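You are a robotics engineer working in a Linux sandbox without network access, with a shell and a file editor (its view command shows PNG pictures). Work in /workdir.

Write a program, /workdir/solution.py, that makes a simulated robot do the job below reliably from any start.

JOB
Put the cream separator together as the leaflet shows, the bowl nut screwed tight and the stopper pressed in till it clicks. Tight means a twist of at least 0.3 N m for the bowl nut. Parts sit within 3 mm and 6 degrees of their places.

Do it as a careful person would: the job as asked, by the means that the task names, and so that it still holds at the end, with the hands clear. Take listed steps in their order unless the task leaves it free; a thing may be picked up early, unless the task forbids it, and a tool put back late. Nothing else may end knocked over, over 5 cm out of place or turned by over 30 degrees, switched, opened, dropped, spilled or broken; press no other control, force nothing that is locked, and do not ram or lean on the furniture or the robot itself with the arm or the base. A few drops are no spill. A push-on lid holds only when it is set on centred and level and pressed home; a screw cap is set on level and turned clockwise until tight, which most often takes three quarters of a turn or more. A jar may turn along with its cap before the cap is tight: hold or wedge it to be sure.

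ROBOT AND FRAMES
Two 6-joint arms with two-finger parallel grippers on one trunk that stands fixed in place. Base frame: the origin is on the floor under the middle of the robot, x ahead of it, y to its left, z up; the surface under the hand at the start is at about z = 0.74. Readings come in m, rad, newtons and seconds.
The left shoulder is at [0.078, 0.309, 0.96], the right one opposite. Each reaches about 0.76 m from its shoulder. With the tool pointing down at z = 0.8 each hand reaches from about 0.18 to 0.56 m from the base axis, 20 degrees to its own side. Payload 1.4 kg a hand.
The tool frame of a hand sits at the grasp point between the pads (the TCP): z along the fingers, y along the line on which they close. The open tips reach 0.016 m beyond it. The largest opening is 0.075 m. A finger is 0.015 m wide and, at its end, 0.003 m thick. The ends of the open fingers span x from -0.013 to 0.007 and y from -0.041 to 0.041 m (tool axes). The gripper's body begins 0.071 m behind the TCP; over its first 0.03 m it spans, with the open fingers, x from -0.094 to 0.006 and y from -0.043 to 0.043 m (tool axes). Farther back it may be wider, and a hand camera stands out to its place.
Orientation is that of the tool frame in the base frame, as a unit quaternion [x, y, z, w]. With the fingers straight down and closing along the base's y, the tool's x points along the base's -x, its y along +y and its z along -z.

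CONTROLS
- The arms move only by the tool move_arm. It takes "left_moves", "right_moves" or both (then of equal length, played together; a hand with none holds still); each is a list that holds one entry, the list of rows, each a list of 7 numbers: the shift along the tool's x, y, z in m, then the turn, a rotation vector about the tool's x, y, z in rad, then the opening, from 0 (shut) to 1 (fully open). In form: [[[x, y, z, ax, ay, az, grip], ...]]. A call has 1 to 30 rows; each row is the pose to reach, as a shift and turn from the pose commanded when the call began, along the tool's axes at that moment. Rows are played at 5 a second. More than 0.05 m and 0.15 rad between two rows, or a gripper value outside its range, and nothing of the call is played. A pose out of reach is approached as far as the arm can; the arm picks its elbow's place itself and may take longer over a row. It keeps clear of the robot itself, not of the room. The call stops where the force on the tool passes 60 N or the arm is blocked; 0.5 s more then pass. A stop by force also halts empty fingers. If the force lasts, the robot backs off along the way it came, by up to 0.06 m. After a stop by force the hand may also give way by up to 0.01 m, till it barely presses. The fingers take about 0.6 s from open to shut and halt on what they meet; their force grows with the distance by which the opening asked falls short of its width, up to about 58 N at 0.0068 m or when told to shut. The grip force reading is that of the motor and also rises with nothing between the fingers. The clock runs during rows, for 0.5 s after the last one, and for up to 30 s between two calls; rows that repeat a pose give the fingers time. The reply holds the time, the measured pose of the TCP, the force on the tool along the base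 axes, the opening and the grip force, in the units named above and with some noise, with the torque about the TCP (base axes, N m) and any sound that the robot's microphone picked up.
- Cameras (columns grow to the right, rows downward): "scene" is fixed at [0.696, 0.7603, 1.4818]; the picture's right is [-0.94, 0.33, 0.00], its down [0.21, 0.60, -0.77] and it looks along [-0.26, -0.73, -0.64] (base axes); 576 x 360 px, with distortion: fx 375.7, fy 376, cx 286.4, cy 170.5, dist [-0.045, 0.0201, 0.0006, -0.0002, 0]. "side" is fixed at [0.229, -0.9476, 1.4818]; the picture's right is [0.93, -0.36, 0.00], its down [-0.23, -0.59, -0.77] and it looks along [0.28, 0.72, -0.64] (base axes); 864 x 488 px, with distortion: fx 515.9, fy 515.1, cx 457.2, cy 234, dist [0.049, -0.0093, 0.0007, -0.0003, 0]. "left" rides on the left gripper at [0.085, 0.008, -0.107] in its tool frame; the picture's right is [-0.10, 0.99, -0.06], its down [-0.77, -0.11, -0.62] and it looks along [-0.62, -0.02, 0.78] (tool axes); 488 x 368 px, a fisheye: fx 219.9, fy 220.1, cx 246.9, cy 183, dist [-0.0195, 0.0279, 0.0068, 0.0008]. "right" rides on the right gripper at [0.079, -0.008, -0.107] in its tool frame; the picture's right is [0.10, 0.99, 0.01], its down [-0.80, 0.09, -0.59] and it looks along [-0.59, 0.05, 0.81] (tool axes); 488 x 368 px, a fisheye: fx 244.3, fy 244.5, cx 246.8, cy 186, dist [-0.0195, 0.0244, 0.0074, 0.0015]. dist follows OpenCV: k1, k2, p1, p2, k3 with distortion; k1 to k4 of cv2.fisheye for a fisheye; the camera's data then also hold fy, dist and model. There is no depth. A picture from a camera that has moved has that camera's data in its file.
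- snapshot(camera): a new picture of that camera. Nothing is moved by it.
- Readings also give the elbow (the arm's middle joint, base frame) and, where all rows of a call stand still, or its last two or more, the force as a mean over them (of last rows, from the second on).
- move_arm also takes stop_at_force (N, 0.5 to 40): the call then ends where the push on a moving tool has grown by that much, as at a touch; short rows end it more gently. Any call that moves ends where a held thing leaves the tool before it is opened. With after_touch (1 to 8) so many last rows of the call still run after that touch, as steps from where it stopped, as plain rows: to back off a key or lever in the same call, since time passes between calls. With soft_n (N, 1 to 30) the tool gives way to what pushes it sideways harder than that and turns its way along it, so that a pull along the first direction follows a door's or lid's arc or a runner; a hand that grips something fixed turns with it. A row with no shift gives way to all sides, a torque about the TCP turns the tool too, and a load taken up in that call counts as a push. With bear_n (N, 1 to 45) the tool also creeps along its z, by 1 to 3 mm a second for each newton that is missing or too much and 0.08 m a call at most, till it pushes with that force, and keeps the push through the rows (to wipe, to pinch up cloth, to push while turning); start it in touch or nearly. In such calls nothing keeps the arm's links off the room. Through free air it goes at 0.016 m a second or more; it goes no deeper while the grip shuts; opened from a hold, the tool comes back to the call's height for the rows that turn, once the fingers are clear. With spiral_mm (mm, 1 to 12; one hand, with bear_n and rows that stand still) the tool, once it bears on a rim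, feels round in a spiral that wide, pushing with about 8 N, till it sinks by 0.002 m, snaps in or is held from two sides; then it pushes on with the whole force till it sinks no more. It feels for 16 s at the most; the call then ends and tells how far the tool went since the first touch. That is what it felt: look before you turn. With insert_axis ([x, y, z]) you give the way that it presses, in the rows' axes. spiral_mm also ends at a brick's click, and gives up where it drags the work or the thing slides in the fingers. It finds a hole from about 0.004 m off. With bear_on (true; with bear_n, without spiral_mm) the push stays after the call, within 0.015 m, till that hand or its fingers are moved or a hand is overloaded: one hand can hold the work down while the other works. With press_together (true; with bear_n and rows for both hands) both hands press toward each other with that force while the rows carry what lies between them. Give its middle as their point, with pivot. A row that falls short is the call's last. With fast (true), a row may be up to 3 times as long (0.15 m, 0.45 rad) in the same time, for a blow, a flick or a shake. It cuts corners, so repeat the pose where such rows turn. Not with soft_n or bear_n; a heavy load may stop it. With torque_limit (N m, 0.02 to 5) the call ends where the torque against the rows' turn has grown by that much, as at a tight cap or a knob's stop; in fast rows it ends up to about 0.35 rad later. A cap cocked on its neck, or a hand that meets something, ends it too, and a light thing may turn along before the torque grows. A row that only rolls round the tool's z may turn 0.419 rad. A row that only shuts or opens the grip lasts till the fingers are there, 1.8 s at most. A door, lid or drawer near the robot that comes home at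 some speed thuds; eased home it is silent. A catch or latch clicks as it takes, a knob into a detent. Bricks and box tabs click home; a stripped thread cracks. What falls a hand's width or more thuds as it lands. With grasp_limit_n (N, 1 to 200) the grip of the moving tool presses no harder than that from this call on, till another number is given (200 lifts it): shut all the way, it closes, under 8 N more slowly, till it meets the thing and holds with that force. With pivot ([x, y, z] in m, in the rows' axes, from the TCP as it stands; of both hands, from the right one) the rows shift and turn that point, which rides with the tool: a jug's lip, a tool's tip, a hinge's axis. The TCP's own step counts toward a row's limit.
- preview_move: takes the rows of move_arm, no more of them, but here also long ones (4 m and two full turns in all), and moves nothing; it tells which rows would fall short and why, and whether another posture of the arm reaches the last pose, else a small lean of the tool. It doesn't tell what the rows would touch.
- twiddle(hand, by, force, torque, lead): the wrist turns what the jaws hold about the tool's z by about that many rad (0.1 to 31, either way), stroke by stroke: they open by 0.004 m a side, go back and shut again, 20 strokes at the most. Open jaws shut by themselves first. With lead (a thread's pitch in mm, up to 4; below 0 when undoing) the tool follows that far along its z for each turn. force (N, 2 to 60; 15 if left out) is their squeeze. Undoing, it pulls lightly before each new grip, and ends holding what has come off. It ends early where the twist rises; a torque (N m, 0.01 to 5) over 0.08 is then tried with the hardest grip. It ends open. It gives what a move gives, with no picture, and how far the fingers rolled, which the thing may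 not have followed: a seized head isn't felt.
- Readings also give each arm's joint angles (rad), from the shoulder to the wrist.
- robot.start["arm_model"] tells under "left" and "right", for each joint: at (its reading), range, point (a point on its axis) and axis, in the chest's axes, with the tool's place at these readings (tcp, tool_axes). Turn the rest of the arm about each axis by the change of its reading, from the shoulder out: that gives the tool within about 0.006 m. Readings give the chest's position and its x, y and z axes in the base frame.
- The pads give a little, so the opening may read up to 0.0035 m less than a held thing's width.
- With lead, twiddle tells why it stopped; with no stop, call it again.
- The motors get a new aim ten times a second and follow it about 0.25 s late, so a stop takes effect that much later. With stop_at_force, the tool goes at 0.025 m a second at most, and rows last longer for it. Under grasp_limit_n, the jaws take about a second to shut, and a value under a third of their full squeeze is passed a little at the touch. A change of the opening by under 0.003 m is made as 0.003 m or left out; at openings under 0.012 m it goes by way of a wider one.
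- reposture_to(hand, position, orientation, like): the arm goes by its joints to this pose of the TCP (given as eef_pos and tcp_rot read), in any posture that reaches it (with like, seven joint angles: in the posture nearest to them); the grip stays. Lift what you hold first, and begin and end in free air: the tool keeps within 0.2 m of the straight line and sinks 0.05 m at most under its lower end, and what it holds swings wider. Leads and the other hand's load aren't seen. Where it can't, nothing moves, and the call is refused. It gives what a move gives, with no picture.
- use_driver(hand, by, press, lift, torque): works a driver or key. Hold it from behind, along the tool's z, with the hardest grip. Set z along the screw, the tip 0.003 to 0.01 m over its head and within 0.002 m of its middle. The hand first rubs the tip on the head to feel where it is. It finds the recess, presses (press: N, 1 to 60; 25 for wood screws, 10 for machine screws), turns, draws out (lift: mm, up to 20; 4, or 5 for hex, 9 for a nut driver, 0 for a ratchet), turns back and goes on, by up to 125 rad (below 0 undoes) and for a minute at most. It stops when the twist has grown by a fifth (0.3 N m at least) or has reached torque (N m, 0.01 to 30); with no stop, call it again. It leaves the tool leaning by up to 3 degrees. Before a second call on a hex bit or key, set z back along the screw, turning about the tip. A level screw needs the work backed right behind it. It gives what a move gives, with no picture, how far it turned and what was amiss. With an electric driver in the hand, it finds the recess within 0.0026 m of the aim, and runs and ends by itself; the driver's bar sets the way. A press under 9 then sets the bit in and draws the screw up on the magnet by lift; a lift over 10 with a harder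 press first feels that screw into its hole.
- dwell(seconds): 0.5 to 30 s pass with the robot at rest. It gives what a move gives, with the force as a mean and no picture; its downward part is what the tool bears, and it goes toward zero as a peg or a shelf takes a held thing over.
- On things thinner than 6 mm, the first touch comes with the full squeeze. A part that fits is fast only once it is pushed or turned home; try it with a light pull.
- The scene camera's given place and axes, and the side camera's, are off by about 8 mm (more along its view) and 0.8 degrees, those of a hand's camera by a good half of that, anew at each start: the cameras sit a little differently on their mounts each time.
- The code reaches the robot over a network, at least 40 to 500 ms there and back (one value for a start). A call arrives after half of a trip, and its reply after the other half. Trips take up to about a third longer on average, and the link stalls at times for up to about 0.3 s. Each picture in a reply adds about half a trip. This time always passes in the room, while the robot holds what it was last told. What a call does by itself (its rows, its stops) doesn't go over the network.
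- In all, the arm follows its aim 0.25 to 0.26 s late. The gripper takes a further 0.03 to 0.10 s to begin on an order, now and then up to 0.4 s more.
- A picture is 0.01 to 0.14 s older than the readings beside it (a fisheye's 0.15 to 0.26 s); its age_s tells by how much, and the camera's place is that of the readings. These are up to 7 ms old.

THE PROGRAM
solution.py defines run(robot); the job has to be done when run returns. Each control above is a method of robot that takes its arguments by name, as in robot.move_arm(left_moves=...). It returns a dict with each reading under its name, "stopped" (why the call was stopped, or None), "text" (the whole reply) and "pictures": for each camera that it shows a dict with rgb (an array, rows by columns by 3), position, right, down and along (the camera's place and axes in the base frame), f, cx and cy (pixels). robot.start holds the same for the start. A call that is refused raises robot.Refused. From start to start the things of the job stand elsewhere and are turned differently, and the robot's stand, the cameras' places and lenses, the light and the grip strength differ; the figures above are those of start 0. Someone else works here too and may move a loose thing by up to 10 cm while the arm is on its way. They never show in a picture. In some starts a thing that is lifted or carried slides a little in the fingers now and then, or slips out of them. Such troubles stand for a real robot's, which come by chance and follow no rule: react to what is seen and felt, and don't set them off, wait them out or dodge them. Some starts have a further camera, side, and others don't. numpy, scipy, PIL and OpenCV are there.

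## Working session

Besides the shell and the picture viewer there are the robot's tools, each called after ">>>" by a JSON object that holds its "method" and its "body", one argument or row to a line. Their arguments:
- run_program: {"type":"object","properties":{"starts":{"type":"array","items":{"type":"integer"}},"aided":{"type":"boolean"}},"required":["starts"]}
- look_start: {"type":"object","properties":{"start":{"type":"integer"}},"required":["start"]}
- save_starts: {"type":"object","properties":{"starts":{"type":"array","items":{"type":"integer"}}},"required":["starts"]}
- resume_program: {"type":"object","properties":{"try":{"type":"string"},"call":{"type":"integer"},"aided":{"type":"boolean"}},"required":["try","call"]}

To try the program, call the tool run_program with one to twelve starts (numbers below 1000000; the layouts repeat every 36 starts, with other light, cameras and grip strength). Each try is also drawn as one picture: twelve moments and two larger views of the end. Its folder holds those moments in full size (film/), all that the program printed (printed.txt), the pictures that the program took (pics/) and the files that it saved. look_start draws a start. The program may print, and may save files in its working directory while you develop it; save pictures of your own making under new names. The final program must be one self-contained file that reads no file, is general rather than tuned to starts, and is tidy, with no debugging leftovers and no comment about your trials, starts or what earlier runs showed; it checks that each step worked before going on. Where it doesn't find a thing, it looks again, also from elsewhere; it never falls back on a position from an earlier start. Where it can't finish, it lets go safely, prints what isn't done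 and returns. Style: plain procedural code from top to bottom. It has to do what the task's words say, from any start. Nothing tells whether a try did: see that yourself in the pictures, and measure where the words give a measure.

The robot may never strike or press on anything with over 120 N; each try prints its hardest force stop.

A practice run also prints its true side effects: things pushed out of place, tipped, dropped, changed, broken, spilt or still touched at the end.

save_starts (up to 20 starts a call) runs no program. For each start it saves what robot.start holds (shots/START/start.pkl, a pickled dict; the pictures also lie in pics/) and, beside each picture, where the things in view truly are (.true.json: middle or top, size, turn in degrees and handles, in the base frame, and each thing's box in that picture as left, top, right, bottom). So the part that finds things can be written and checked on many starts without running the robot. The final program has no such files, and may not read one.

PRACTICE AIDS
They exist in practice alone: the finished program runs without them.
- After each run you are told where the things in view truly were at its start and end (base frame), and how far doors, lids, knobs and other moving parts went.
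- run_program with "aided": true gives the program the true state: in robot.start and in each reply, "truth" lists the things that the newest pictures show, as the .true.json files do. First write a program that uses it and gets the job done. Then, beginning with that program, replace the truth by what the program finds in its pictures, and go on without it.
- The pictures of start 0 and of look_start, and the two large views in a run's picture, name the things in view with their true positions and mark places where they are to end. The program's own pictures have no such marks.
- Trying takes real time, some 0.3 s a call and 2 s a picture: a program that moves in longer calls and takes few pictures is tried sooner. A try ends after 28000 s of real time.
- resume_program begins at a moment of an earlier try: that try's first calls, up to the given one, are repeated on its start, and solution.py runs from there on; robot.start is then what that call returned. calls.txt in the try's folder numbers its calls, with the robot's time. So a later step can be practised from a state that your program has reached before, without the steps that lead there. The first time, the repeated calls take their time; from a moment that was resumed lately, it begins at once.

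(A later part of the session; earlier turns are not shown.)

>>> {"method": "run_program", "body": {
  "starts": [4,24,100,101,102,103,104,105],
  "aided": true
}}

```text
start 4: the program ran to its end; ended at 570 s after 329 calls; force stops 0; side effects: none; picture: runs/018_start4/film.png
truly, at the start (base frame, m): bowl spindle middle [0.335, -0.114, 0.776], turned 152.0 degrees; cone disc middle [0.357, 0.402, 0.777], turned -92.0 degrees; cone disc middle [0.355, 0.325, 0.777], turned -92.0 degrees; cone disc middle [0.353, 0.248, 0.777], turned -92.0 degrees; cone disc middle [0.35, 0.171, 0.777], turned -92.0 degrees; cone disc middle [0.438, 0.4, 0.777], turned -92.0 degrees; cone disc middle [0.436, 0.323, 0.777], turned -92.0 degrees; brass top disc middle [0.433, 0.246, 0.783], turned -92.0 degrees; bowl hood middle [0.615, -0.039, 0.769], turned -93.0 degrees; white milk spout middle [0.397, -0.428, 0.767], turned -111.0 degrees; yellow cream spout middle [0.57, 0.374, 0.758], turned -50.0 degrees; float chamber middle [0.611, 0.149, 0.766], turned -23.0 degrees; blue float middle [0.33, -0.039, 0.755], turned 115.0 degrees; milk hopper middle [0.666, -0.26, 0.782], turned 126.0 degrees; bowl nut middle [0.326, 0.081, 0.749], turned -17.0 degrees; black stopper middle [0.431, 0.169, 0.806], turned -92.0 degrees
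truly, at the end (base frame, m): bowl spindle middle [0.517, 0.014, 0.854], turned 97.0 degrees; cone disc middle [0.357, 0.402, 0.777], turned -92.0 degrees; cone disc middle [0.355, 0.325, 0.777], turned -92.0 degrees; cone disc middle [0.353, 0.248, 0.777], turned -92.0 degrees; cone disc middle [0.35, 0.171, 0.777], turned -92.0 degrees; cone disc middle [0.438, 0.4, 0.777], turned -92.0 degrees; cone disc middle [0.436, 0.323, 0.777], turned -92.0 degrees; brass top disc middle [0.433, 0.246, 0.783], turned -92.0 degrees; bowl hood middle [0.615, -0.039, 0.769], turned -93.0 degrees; white milk spout middle [0.397, -0.428, 0.767], turned -111.0 degrees; yellow cream spout middle [0.57, 0.374, 0.758], turned -50.0 degrees; float chamber middle [0.611, 0.149, 0.766], turned -23.0 degrees; blue float middle [0.33, -0.039, 0.755], turned 115.0 degrees; milk hopper middle [0.666, -0.26, 0.782], turned 126.0 degrees; bowl nut middle [0.326, 0.081, 0.749], turned -17.0 degrees; black stopper middle [0.431, 0.169, 0.806], turned -92.0 degrees
Trying the spindle again: the spindle is not on the separator.
The spindle is nowhere to be seen.
Not done: spindle, disc, disc, disc, disc, disc, disc, top disc, hood, nut, milk spout, cream spout, float chamber, float, hopper, stopper

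start 24: the program ran to its end; ended at 1849 s after 993 calls; force stops 0; side effects: none; picture: runs/018_start24/film.png
truly, at the start (base frame, m): bowl spindle middle [0.38, -0.144, 0.773], turned 12.0 degrees; cone disc middle [0.376, 0.221, 0.774], turned -96.0 degrees; cone disc middle [0.368, 0.141, 0.774], turned -96.0 degrees; cone disc middle [0.36, 0.061, 0.774], turned -96.0 degrees; cone disc middle [0.352, -0.019, 0.774], turned -96.0 degrees; cone disc middle [0.46, 0.213, 0.774], turned -96.0 degrees; cone disc middle [0.452, 0.133, 0.774], turned -96.0 degrees; brass top disc middle [0.444, 0.052, 0.78], turned -96.0 degrees; bowl hood middle [0.414, -0.327, 0.766], turned -17.0 degrees; white milk spout middle [0.631, 0.206, 0.763], turned -144.0 degrees; yellow cream spout middle [0.32, -0.506, 0.754], turned -93.0 degrees; float chamber middle [0.621, -0.064, 0.762], turned 94.0 degrees; blue float middle [0.303, -0.273, 0.751], turned 60.0 degrees; milk hopper middle [0.536, -0.529, 0.78], turned 59.0 degrees; bowl nut middle [0.301, 0.024, 0.745], turned -47.0 degrees; black stopper middle [0.436, -0.028, 0.805], turned -96.0 degrees
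truly, at the end (base frame, m): bowl spindle middle [0.498, -0.189, 0.872], turned -14.0 degrees; cone disc middle [0.498, -0.189, 0.861], turned -150.0 degrees; cone disc middle [0.498, -0.189, 0.864], turned -143.0 degrees; cone disc middle [0.498, -0.189, 0.867], turned -83.0 degrees; cone disc middle [0.498, -0.189, 0.852], turned -143.0 degrees; cone disc middle [0.498, -0.189, 0.855], turned -135.0 degrees; brass top disc middle [0.499, -0.189, 0.877], turned -130.0 degrees; bowl hood middle [0.498, -0.188, 0.869], turned -69.0 degrees; white milk spout middle [0.489, -0.152, 0.862], turned 105.0 degrees; yellow cream spout middle [0.478, -0.216, 0.889], turned -126.0 degrees; float chamber middle [0.499, -0.186, 0.921], turned 137.0 degrees; blue float middle [0.499, -0.184, 0.929], turned -35.0 degrees; milk hopper middle [0.499, -0.186, 0.979], turned 85.0 degrees; bowl nut middle [0.498, -0.189, 0.902], turned 154.0 degrees; black stopper middle [0.499, -0.186, 0.988], turned -110.0 degrees
Trying the nut again: the fingers missed the nut.
Trying the nut again: the nut is not where it was.
Trying the nut again: the fingers missed the nut.
Trying the nut again: the nut is not where it was.
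Trying the stopper again: the right arm was stopped in row 11 (right hand): the arm was blocked; the commanded pose is now the measured one.
The separator is put together.

start 100: the program ran to its end; ended at 1301 s after 755 calls; force stops 0; side effects: none; picture: runs/018_start100/film.png
truly, at the start (base frame, m): bowl spindle middle [0.437, -0.215, 0.769], turned -88.0 degrees; cone disc middle [0.254, 0.409, 0.77], turned -85.0 degrees; cone disc middle [0.261, 0.332, 0.77], turned -85.0 degrees; cone disc middle [0.268, 0.255, 0.77], turned -85.0 degrees; cone disc middle [0.275, 0.177, 0.77], turned -85.0 degrees; cone disc middle [0.335, 0.417, 0.77], turned -85.0 degrees; cone disc middle [0.342, 0.339, 0.77], turned -85.0 degrees; brass top disc middle [0.349, 0.262, 0.776], turned -85.0 degrees; bowl hood middle [0.553, 0.012, 0.762], turned 10.0 degrees; white milk spout middle [0.472, 0.472, 0.76], turned 121.0 degrees; yellow cream spout middle [0.481, -0.382, 0.751], turned 107.0 degrees; float chamber middle [0.552, 0.234, 0.759], turned -178.0 degrees; blue float middle [0.369, -0.115, 0.748], turned -43.0 degrees; milk hopper middle [0.676, -0.186, 0.776], turned -178.0 degrees; bowl nut middle [0.318, -0.158, 0.742], turned -53.0 degrees; black stopper middle [0.357, 0.185, 0.8], turned -85.0 degrees
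truly, at the end (base frame, m): bowl spindle middle [0.45, 0.034, 0.864], turned -93.0 degrees; cone disc middle [0.451, 0.034, 0.86], turned -39.0 degrees; cone disc middle [0.451, 0.034, 0.857], turned 10.0 degrees; cone disc middle [0.45, 0.034, 0.854], turned -117.0 degrees; cone disc middle [0.45, 0.034, 0.848], turned -177.0 degrees; cone disc middle [0.45, 0.034, 0.845], turned 175.0 degrees; brass top disc middle [0.451, 0.034, 0.869], turned -118.0 degrees; bowl hood middle [0.451, 0.034, 0.862], turned -39.0 degrees; white milk spout middle [0.435, 0.065, 0.855], turned 117.0 degrees; yellow cream spout middle [0.445, -0.002, 0.881], turned -102.0 degrees; float chamber middle [0.453, 0.032, 0.912], turned 174.0 degrees; blue float middle [0.452, 0.031, 0.92], turned -52.0 degrees; milk hopper middle [0.453, 0.032, 0.968], turned -151.0 degrees; bowl nut middle [0.45, 0.034, 0.893], turned 24.0 degrees; black stopper middle [0.357, 0.184, 0.8], turned -84.0 degrees
Trying the nut again: the nut is not where it was.
Trying the stopper again: the left arm was stopped in row 7 (left hand): the arm was blocked (forearm on something outside); the commanded pose is now the measured one.
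Trying the stopper again: the left arm was stopped in row 7 (left hand): the arm was blocked (forearm on something outside); the commanded pose is now the measured one.
Trying the stopper again: the left arm was stopped in row 7 (left hand): the arm was blocked (forearm on something outside); the commanded pose is now the measured one.
Trying the stopper again: the left arm was stopped in row 7 (left hand): the arm was blocked (forearm on something outside); the commanded pose is now the measured one.
Trying the stopper again: the left arm was stopped in row 8 (left hand): the arm was blocked (forearm on something outside); the commanded pose is now the measured one.
Trying the stopper again: the left arm was stopped in row 7 (left hand): the arm was blocked (forearm on something outside); the commanded pose is now the measured one.
Trying the stopper again: the left arm was stopped in row 7 (left hand): the arm was blocked (forearm on something outside); the commanded pose is now the measured one.
Trying the stopper again: the left arm was stopped in row 7 (left hand): the arm was blocked (forearm on something outside); the commanded pose is now the measured one.
Trying the stopper again: the left arm was stopped in row 7 (left hand): the arm was blocked (forearm on something outside); the commanded pose is now the measured one.
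Trying the stopper again: the left arm was stopped in row 7 (left hand): the arm was blocked (forearm on something outside); the commanded pose is now the measured one.
Not done: stopper

start 101: the program ran to its end; ended at 482 s after 300 calls; force stops 0; side effects: none; picture: runs/018_start101/film.png
truly, at the start (base frame, m): bowl spindle middle [0.413, -0.184, 0.767], turned 112.0 degrees; cone disc middle [0.36, 0.351, 0.768], turned -90.0 degrees; cone disc middle [0.36, 0.265, 0.768], turned -90.0 degrees; cone disc middle [0.36, 0.179, 0.768], turned -90.0 degrees; cone disc middle [0.36, 0.094, 0.768], turned -90.0 degrees; cone disc middle [0.45, 0.351, 0.768], turned -90.0 degrees; cone disc middle [0.45, 0.265, 0.768], turned -90.0 degrees; brass top disc middle [0.45, 0.18, 0.775], turned -90.0 degrees; bowl hood middle [0.725, -0.245, 0.759], turned 19.0 degrees; white milk spout middle [0.595, 0.292, 0.757], turned 157.0 degrees; yellow cream spout middle [0.406, -0.395, 0.747], turned 65.0 degrees; float chamber middle [0.608, 0.107, 0.755], turned 19.0 degrees; blue float middle [0.544, -0.188, 0.744], turned -170.0 degrees; milk hopper middle [0.711, -0.461, 0.774], turned -59.0 degrees; bowl nut middle [0.651, -0.029, 0.737], turned -62.0 degrees; black stopper middle [0.45, 0.094, 0.801], turned -90.0 degrees
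truly, at the end (base frame, m): bowl spindle middle [0.526, -0.053, 0.872], turned 175.0 degrees; cone disc middle [0.526, -0.053, 0.857], turned -62.0 degrees; cone disc middle [0.526, -0.053, 0.86], turned -48.0 degrees; cone disc middle [0.526, -0.052, 0.864], turned -180.0 degrees; cone disc middle [0.526, -0.053, 0.867], turned -135.0 degrees; cone disc middle [0.526, -0.053, 0.851], turned -95.0 degrees; cone disc middle [0.526, -0.052, 0.854], turned -34.0 degrees; brass top disc middle [0.526, -0.053, 0.877], turned -113.0 degrees; bowl hood middle [0.526, -0.052, 0.869], turned 41.0 degrees; white milk spout middle [0.595, 0.292, 0.757], turned 157.0 degrees; yellow cream spout middle [0.406, -0.395, 0.747], turned 65.0 degrees; float chamber middle [0.608, 0.107, 0.755], turned 19.0 degrees; blue float middle [0.544, -0.188, 0.744], turned -170.0 degrees; milk hopper middle [0.711, -0.461, 0.774], turned -59.0 degrees; bowl nut middle [0.651, -0.029, 0.737], turned -62.0 degrees; black stopper middle [0.45, 0.094, 0.801], turned -90.0 degrees
Trying the nut again: neither hand can take the nut.
Trying the nut again: neither hand can take the nut.
Trying the nut again: neither hand can take the nut.
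Trying the nut again: neither hand can take the nut.
Trying the nut again: neither hand can take the nut.
Trying the nut again: neither hand can take the nut.
Trying the nut again: neither hand can take the nut.
Trying the nut again: neither hand can take the nut.
Trying the nut again: neither hand can take the nut.
Trying the nut again: neither hand can take the nut.
Not done: nut, milk spout, cream spout, float chamber, float, hopper, stopper

start 102: the program ran to its end; ended at 1276 s after 794 calls; force stops 0; side effects: none; picture: runs/018_start102/film.png
truly, at the start (base frame, m): bowl spindle middle [0.399, 0.037, 0.775], turned -113.0 degrees; cone disc middle [0.312, 0.454, 0.776], turned -86.0 degrees; cone disc middle [0.317, 0.378, 0.776], turned -86.0 degrees; cone disc middle [0.322, 0.301, 0.776], turned -86.0 degrees; cone disc middle [0.327, 0.225, 0.776], turned -86.0 degrees; cone disc middle [0.393, 0.459, 0.776], turned -86.0 degrees; cone disc middle [0.397, 0.383, 0.776], turned -86.0 degrees; brass top disc middle [0.402, 0.306, 0.782], turned -86.0 degrees; bowl hood middle [0.537, -0.048, 0.768], turned 19.0 degrees; white milk spout middle [0.381, -0.35, 0.765], turned -85.0 degrees; yellow cream spout middle [0.559, 0.494, 0.757], turned -63.0 degrees; float chamber middle [0.524, 0.233, 0.765], turned -75.0 degrees; blue float middle [0.319, -0.053, 0.754], turned 87.0 degrees; milk hopper middle [0.594, -0.259, 0.781], turned 100.0 degrees; bowl nut middle [0.353, 0.094, 0.748], turned -31.0 degrees; black stopper middle [0.407, 0.23, 0.805], turned -86.0 degrees
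truly, at the end (base frame, m): bowl spindle middle [0.497, 0.075, 0.869], turned -94.0 degrees; cone disc middle [0.497, 0.075, 0.864], turned -143.0 degrees; cone disc middle [0.496, 0.075, 0.861], turned -37.0 degrees; cone disc middle [0.496, 0.074, 0.859], turned -48.0 degrees; cone disc middle [0.497, 0.075, 0.856], turned 180.0 degrees; cone disc middle [0.497, 0.075, 0.853], turned -123.0 degrees; cone disc middle [0.497, 0.074, 0.85], turned -166.0 degrees; brass top disc middle [0.497, 0.074, 0.873], turned -113.0 degrees; bowl hood middle [0.537, -0.048, 0.768], turned 19.0 degrees; white milk spout middle [0.381, -0.35, 0.765], turned -85.0 degrees; yellow cream spout middle [0.559, 0.494, 0.757], turned -63.0 degrees; float chamber middle [0.524, 0.233, 0.765], turned -75.0 degrees; blue float middle [0.319, -0.053, 0.754], turned 87.0 degrees; milk hopper middle [0.594, -0.259, 0.781], turned 100.0 degrees; bowl nut middle [0.353, 0.094, 0.748], turned -31.0 degrees; black stopper middle [0.407, 0.23, 0.805], turned -86.0 degrees
Trying the hood again: the hood is not where it was.
Trying the hood again: the hood is not where it was.
Trying the hood again: the hood is not where it was.
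Trying the hood again: the hood is not where it was.
Trying the hood again: the hood is not where it was.
Trying the hood again: the hood is not where it was.
Trying the hood again: the hood is not where it was.
Trying the hood again: the hood is not where it was.
Trying the hood again: the hood is not where it was.
Trying the hood again: the hood is not where it was.
Not done: hood, nut, milk spout, cream spout, float chamber, float, hopper, stopper

start 103: the program ran to its end; ended at 1384 s after 817 calls; force stops 0; side effects: none; picture: runs/018_start103/film.png
truly, at the start (base frame, m): bowl spindle middle [0.37, -0.258, 0.765], turned 173.0 degrees; cone disc middle [0.368, 0.236, 0.766], turned -96.0 degrees; cone disc middle [0.36, 0.16, 0.766], turned -96.0 degrees; cone disc middle [0.352, 0.085, 0.766], turned -96.0 degrees; cone disc middle [0.345, 0.009, 0.766], turned -96.0 degrees; cone disc middle [0.447, 0.228, 0.766], turned -96.0 degrees; cone disc middle [0.44, 0.152, 0.766], turned -96.0 degrees; brass top disc middle [0.432, 0.076, 0.772], turned -96.0 degrees; bowl hood middle [0.636, -0.269, 0.758], turned -44.0 degrees; white milk spout middle [0.268, -0.537, 0.756], turned 158.0 degrees; yellow cream spout middle [0.649, 0.318, 0.747], turned 42.0 degrees; float chamber middle [0.565, -0.04, 0.755], turned 63.0 degrees; blue float middle [0.383, -0.105, 0.744], turned -22.0 degrees; milk hopper middle [0.49, -0.577, 0.771], turned 115.0 degrees; bowl nut middle [0.403, -0.378, 0.738], turned -26.0 degrees; black stopper middle [0.424, 0.001, 0.795], turned -96.0 degrees
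truly, at the end (base frame, m): bowl spindle middle [0.488, -0.167, 0.858], turned 166.0 degrees; cone disc middle [0.488, -0.168, 0.851], turned -134.0 degrees; cone disc middle [0.488, -0.167, 0.854], turned -134.0 degrees; cone disc middle [0.487, -0.167, 0.84], turned -111.0 degrees; cone disc middle [0.487, -0.167, 0.842], turned -134.0 degrees; brass top disc middle [0.488, -0.167, 0.863], turned -135.0 degrees; bowl hood middle [0.488, -0.168, 0.856], turned -35.0 degrees; white milk spout middle [0.48, -0.134, 0.849], turned 106.0 degrees; yellow cream spout middle [0.474, -0.197, 0.874], turned -116.0 degrees; float chamber middle [0.489, -0.166, 0.905], turned 81.0 degrees; blue float middle [0.487, -0.166, 0.912], turned -49.0 degrees; milk hopper middle [0.489, -0.165, 0.959], turned 167.0 degrees; bowl nut middle [0.488, -0.167, 0.887], turned 92.0 degrees; black stopper middle [0.424, 0.0, 0.795], turned -94.0 degrees
Trying the float again: the float is not where it was.
Trying the stopper again: no clear way for the right arm.
Trying the stopper again: no clear way for the right arm.
Trying the stopper again: no clear way for the right arm.
Trying the stopper again: no clear way for the right arm.
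Trying the stopper again: no clear way for the right arm.
Trying the stopper again: no clear way for the right arm.
Trying the stopper again: no clear way for the right arm.
Trying the stopper again: no clear way for the right arm.
Trying the stopper again: no clear way for the right arm.
Trying the stopper again: no clear way for the right arm.
Not done: stopper

start 104: the program ran to its end; ended at 1053 s after 629 calls; force stops 0; side effects: sep tap is still touched; picture: runs/018_start104/film.png
truly, at the start (base frame, m): bowl spindle middle [0.661, -0.052, 0.763], turned 160.0 degrees; cone disc middle [0.263, 0.324, 0.763], turned -85.0 degrees; cone disc middle [0.27, 0.25, 0.763], turned -85.0 degrees; cone disc middle [0.276, 0.176, 0.763], turned -85.0 degrees; cone disc middle [0.283, 0.102, 0.763], turned -85.0 degrees; cone disc middle [0.341, 0.331, 0.763], turned -85.0 degrees; cone disc middle [0.347, 0.257, 0.763], turned -85.0 degrees; brass top disc middle [0.354, 0.183, 0.769], turned -85.0 degrees; bowl hood middle [0.416, -0.181, 0.756], turned 74.0 degrees; white milk spout middle [0.417, -0.425, 0.753], turned -138.0 degrees; yellow cream spout middle [0.506, 0.373, 0.745], turned 154.0 degrees; float chamber middle [0.496, 0.139, 0.752], turned -109.0 degrees; blue float middle [0.586, -0.109, 0.742], turned -158.0 degrees; milk hopper middle [0.643, -0.36, 0.769], turned -178.0 degrees; bowl nut middle [0.324, -0.116, 0.737], turned 135.0 degrees; black stopper middle [0.36, 0.109, 0.792], turned -85.0 degrees
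truly, at the end (base frame, m): bowl spindle middle [0.455, -0.047, 0.853], turned 177.0 degrees; cone disc middle [0.456, -0.048, 0.849], turned -139.0 degrees; cone disc middle [0.455, -0.048, 0.846], turned -130.0 degrees; cone disc middle [0.456, -0.048, 0.844], turned -118.0 degrees; cone disc middle [0.456, -0.048, 0.841], turned -5.0 degrees; cone disc middle [0.456, -0.048, 0.838], turned -78.0 degrees; cone disc middle [0.456, -0.048, 0.835], turned 162.0 degrees; brass top disc middle [0.456, -0.048, 0.858], turned -65.0 degrees; bowl hood middle [0.456, -0.047, 0.851], turned -75.0 degrees; white milk spout middle [0.442, -0.016, 0.844], turned 116.0 degrees; yellow cream spout middle [0.447, -0.08, 0.869], turned -104.0 degrees; float chamber middle [0.454, -0.046, 0.899], turned -104.0 degrees; blue float middle [0.453, -0.048, 0.906], turned -152.0 degrees; milk hopper middle [0.454, -0.046, 0.952], turned -135.0 degrees; bowl nut middle [0.455, -0.047, 0.881], turned 60.0 degrees; black stopper middle [0.289, 0.376, 0.98], turned -80.0 degrees
Trying the stopper again: a pose is out of reach.
Trying the stopper again: a pose is out of reach.
Trying the stopper again: a pose is out of reach.
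Trying the stopper again: a pose is out of reach.
Trying the stopper again: a pose is out of reach.
Trying the stopper again: a pose is out of reach.
Trying the stopper again: a pose is out of reach.
Trying the stopper again: a pose is out of reach.
Trying the stopper again: a pose is out of reach.
Trying the stopper again: a pose is out of reach.
Not done: stopper

start 105: the program ran to its end; ended at 1306 s after 690 calls; force stops 0; side effects: sep tap is still touched; picture: runs/018_start105/film.png
truly, at the start (base frame, m): bowl spindle middle [0.47, -0.148, 0.764], turned 156.0 degrees; cone disc middle [0.248, 0.374, 0.764], turned -83.0 degrees; cone disc middle [0.257, 0.297, 0.764], turned -83.0 degrees; cone disc middle [0.267, 0.221, 0.764], turned -83.0 degrees; cone disc middle [0.276, 0.144, 0.764], turned -83.0 degrees; cone disc middle [0.329, 0.384, 0.764], turned -83.0 degrees; cone disc middle [0.338, 0.307, 0.764], turned -83.0 degrees; brass top disc middle [0.347, 0.231, 0.771], turned -83.0 degrees; bowl hood middle [0.335, -0.168, 0.757], turned -111.0 degrees; white milk spout middle [0.495, 0.363, 0.754], turned -179.0 degrees; yellow cream spout middle [0.394, -0.415, 0.746], turned 144.0 degrees; float chamber middle [0.662, -0.059, 0.753], turned -63.0 degrees; blue float middle [0.347, -0.056, 0.743], turned 91.0 degrees; milk hopper middle [0.595, -0.304, 0.77], turned 176.0 degrees; bowl nut middle [0.265, 0.021, 0.737], turned 136.0 degrees; black stopper middle [0.356, 0.154, 0.794], turned -83.0 degrees
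truly, at the end (base frame, m): bowl spindle middle [0.454, 0.005, 0.859], turned 179.0 degrees; cone disc middle [0.454, 0.006, 0.854], turned -37.0 degrees; cone disc middle [0.454, 0.006, 0.851], turned -133.0 degrees; cone disc middle [0.454, 0.006, 0.848], turned -125.0 degrees; cone disc middle [0.454, 0.006, 0.845], turned 2.0 degrees; cone disc middle [0.454, 0.006, 0.843], turned 168.0 degrees; cone disc middle [0.454, 0.006, 0.84], turned 174.0 degrees; brass top disc middle [0.454, 0.006, 0.863], turned -56.0 degrees; bowl hood middle [0.454, 0.006, 0.856], turned -148.0 degrees; white milk spout middle [0.439, 0.037, 0.849], turned 119.0 degrees; yellow cream spout middle [0.449, -0.028, 0.875], turned -102.0 degrees; float chamber middle [0.457, 0.007, 0.906], turned -57.0 degrees; blue float middle [0.455, 0.007, 0.913], turned 94.0 degrees; milk hopper middle [0.295, -0.371, 0.966], turned 169.0 degrees; bowl nut middle [0.454, 0.005, 0.887], turned -85.0 degrees; black stopper middle [0.298, -0.372, 0.974], turned 171.0 degrees
Trying the float again: the float is not where it was.
Trying the stopper again: the right arm was stopped in row 12 (right hand): the arm was blocked; the commanded pose is now the measured one.
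Trying the stopper again: a pose is out of reach.
Trying the stopper again: a pose is out of reach.
Trying the stopper again: a pose is out of reach.
Trying the stopper again: a pose is out of reach.
Trying the stopper again: a pose is out of reach.
Trying the stopper again: a pose is out of reach.
Trying the stopper again: a pose is out of reach.
Trying the stopper again: a pose is out of reach.
Not done: stopper
```

```bash
cd /workdir/dev; cat > s.sh <<'E'
for d in ../runs/$1_start*; do echo "== $d home $(grep -c HOME $d/out.txt) wiggles $(grep -c WIGGLE $d/out.txt) $(tail -1 $d/out.txt | cut -c1-16)"; grep "TROUBLE\|LOST\|INSPECTED\|COCKED\|Error\|twists\|heard\|best hold.*spout" $d/out.txt | cut -c1-150 | head -${2:-12}; grep -v "^Trying" $d/printed.txt | tail -2; done
E
bash s.sh 018
```

```text
== ../runs/018_start100 home 15 wiggles 0 756 real 2233.01
303 TROUBLE the nut is not where it was
500   twists [0.12, 0.36, 0.38, 0.5, 0.53, 0.6, 0.59] 55.0
661 TROUBLE the left arm was stopped in row 7 (left hand): the arm was blocked (forearm on something outside); the commanded pose is now the measured 
671 TROUBLE the left arm was stopped in row 7 (left hand): the arm was blocked (forearm on something outside); the commanded pose is now the measured 
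682 TROUBLE the left arm was stopped in row 7 (left hand): the arm was blocked (forearm on something outside); the commanded pose is now the measured 
692 TROUBLE the left arm was stopped in row 7 (left hand): the arm was blocked (forearm on something outside); the commanded pose is now the measured 
702 TROUBLE the left arm was stopped in row 8 (left hand): the arm was blocked (forearm on something outside); the commanded pose is now the measured 
713 TROUBLE the left arm was stopped in row 7 (left hand): the arm was blocked (forearm on something outside); the commanded pose is now the measured 
723 TROUBLE the left arm was stopped in row 7 (left hand): the arm was blocked (forearm on something outside); the commanded pose is now the measured 
734 TROUBLE the left arm was stopped in row 7 (left hand): the arm was blocked (forearm on something outside); the commanded pose is now the measured 
744 TROUBLE the left arm was stopped in row 7 (left hand): the arm was blocked (forearm on something outside); the commanded pose is now the measured 
754 TROUBLE the left arm was stopped in row 7 (left hand): the arm was blocked (forearm on something outside); the commanded pose is now the measured 
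Not done: stopper
== ../runs/018_start101 home 9 wiggles 0 301 real 533.786
299 TROUBLE neither hand can take the nut
299 TROUBLE neither hand can take the nut
299 TROUBLE neither hand can take the nut
299 TROUBLE neither hand can take the nut
299 TROUBLE neither hand can take the nut
299 TROUBLE neither hand can take the nut
299 TROUBLE neither hand can take the nut
299 TROUBLE neither hand can take the nut
299 TROUBLE neither hand can take the nut
299 TROUBLE neither hand can take the nut
Not done: nut, milk spout, cream spout, float chamber, float, hopper, stopper
== ../runs/018_start102 home 8 wiggles 0 795 real 1004.03
257 TROUBLE the hood is not where it was
311 TROUBLE the hood is not where it was
365 TROUBLE the hood is not where it was
419 TROUBLE the hood is not where it was
475 TROUBLE the hood is not where it was
528 TROUBLE the hood is not where it was
582 TROUBLE the hood is not where it was
635 TROUBLE the hood is not where it was
689 TROUBLE the hood is not where it was
743 TROUBLE the hood is not where it was
Not done: hood, nut, milk spout, cream spout, float chamber, float, hopper, stopper
== ../runs/018_start103 home 15 wiggles 1 818 real 1900.09
514   twists [0.24, 0.34, 0.42, 0.51, 0.54, 0.61, 0.65] 56.2
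650 TROUBLE the float is not where it was
817 TROUBLE no clear way for the right arm
817 TROUBLE no clear way for the right arm
817 TROUBLE no clear way for the right arm
817 TROUBLE no clear way for the right arm
817 TROUBLE no clear way for the right arm
817 TROUBLE no clear way for the right arm
817 TROUBLE no clear way for the right arm
817 TROUBLE no clear way for the right arm
817 TROUBLE no clear way for the right arm
817 TROUBLE no clear way for the right arm
Not done: stopper
== ../runs/018_start104 home 15 wiggles 0 630 real 1709.00
454   twists [0.37, 0.44, 0.55, 0.56] 49.9
617 TROUBLE a pose is out of reach
619 TROUBLE a pose is out of reach
620 TROUBLE a pose is out of reach
621 TROUBLE a pose is out of reach
622 TROUBLE a pose is out of reach
623 TROUBLE a pose is out of reach
624 TROUBLE a pose is out of reach
625 TROUBLE a pose is out of reach
626 TROUBLE a pose is out of reach
627 TROUBLE a pose is out of reach
Not done: stopper
== ../runs/018_start105 home 15 wiggles 0 691 real 2090.53
433   twists [0.24, 0.33, 0.37, 0.42, 0.43, 0.5, 0.49, 0.59, 0.58] 54.6
522 TROUBLE the float is not where it was
668   press 19 w 0.0219 -4.2 -1.5 -5.3 lean 1.6 turn -60.2  F[-2.1, -0.2, 13.1] M[0.19, -0.06, -0.01]  heard: snap
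675 TROUBLE the right arm was stopped in row 12 (right hand): the arm was blocked; the commanded pose is now the measured one
681 TROUBLE a pose is out of reach
683 TROUBLE a pose is out of reach
684 TROUBLE a pose is out of reach
685 TROUBLE a pose is out of reach
686 TROUBLE a pose is out of reach
687 TROUBLE a pose is out of reach
688 TROUBLE a pose is out of reach
689 TROUBLE a pose is out of reach
Not done: stopper
== ../runs/018_start24 home 16 wiggles 3 994 real 2556.29
449 TROUBLE the fingers missed the nut
454 TROUBLE the nut is not where it was
521 TROUBLE the fingers missed the nut
526 TROUBLE the nut is not where it was
694   twists [0.04, 0.21, 0.28, 0.31, 0.28, 0.28, 0.29, 0.34, 0.31, 0.27] 59.2
712   twists [0.15, 0.28, 0.32, 0.29, 0.34, 0.38, 0.44, 0.48, 0.46, 0.51] 58.6
839 best hold milk spout 0.3759457283788187 left 30.0
855 best hold cream spout 0.3610806061423001 right 4.999999999999915
952   press 24 w 0.0231 -4.4 -1.2 -6.4 lean 0.9 turn 0.0  F[2.3, -0.1, 15.1] M[-0.06, 0.07, -0.08]  heard: snap
957 TROUBLE the right arm was stopped in row 11 (right hand): the arm was blocked; the commanded pose is now the measured one
977 best hold milk spout 0.26079273237564665 left 50.0
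The separator is put together.
== ../runs/018_start4 home 0 wiggles 4 330 real 454.697
117   INSPECTED 0.15 0.1 -0.0 2.0 lean 0.0 turn -105.3 T(517 14 798 yaw 97 tilt 112) 
117 TROUBLE the spindle is not on the separator
The spindle is nowhere to be seen.
Not done: spindle, disc, disc, disc, disc, disc, disc, top disc, hood, nut, milk spout, cream spout, float chamber, float, hopper, stopper
```

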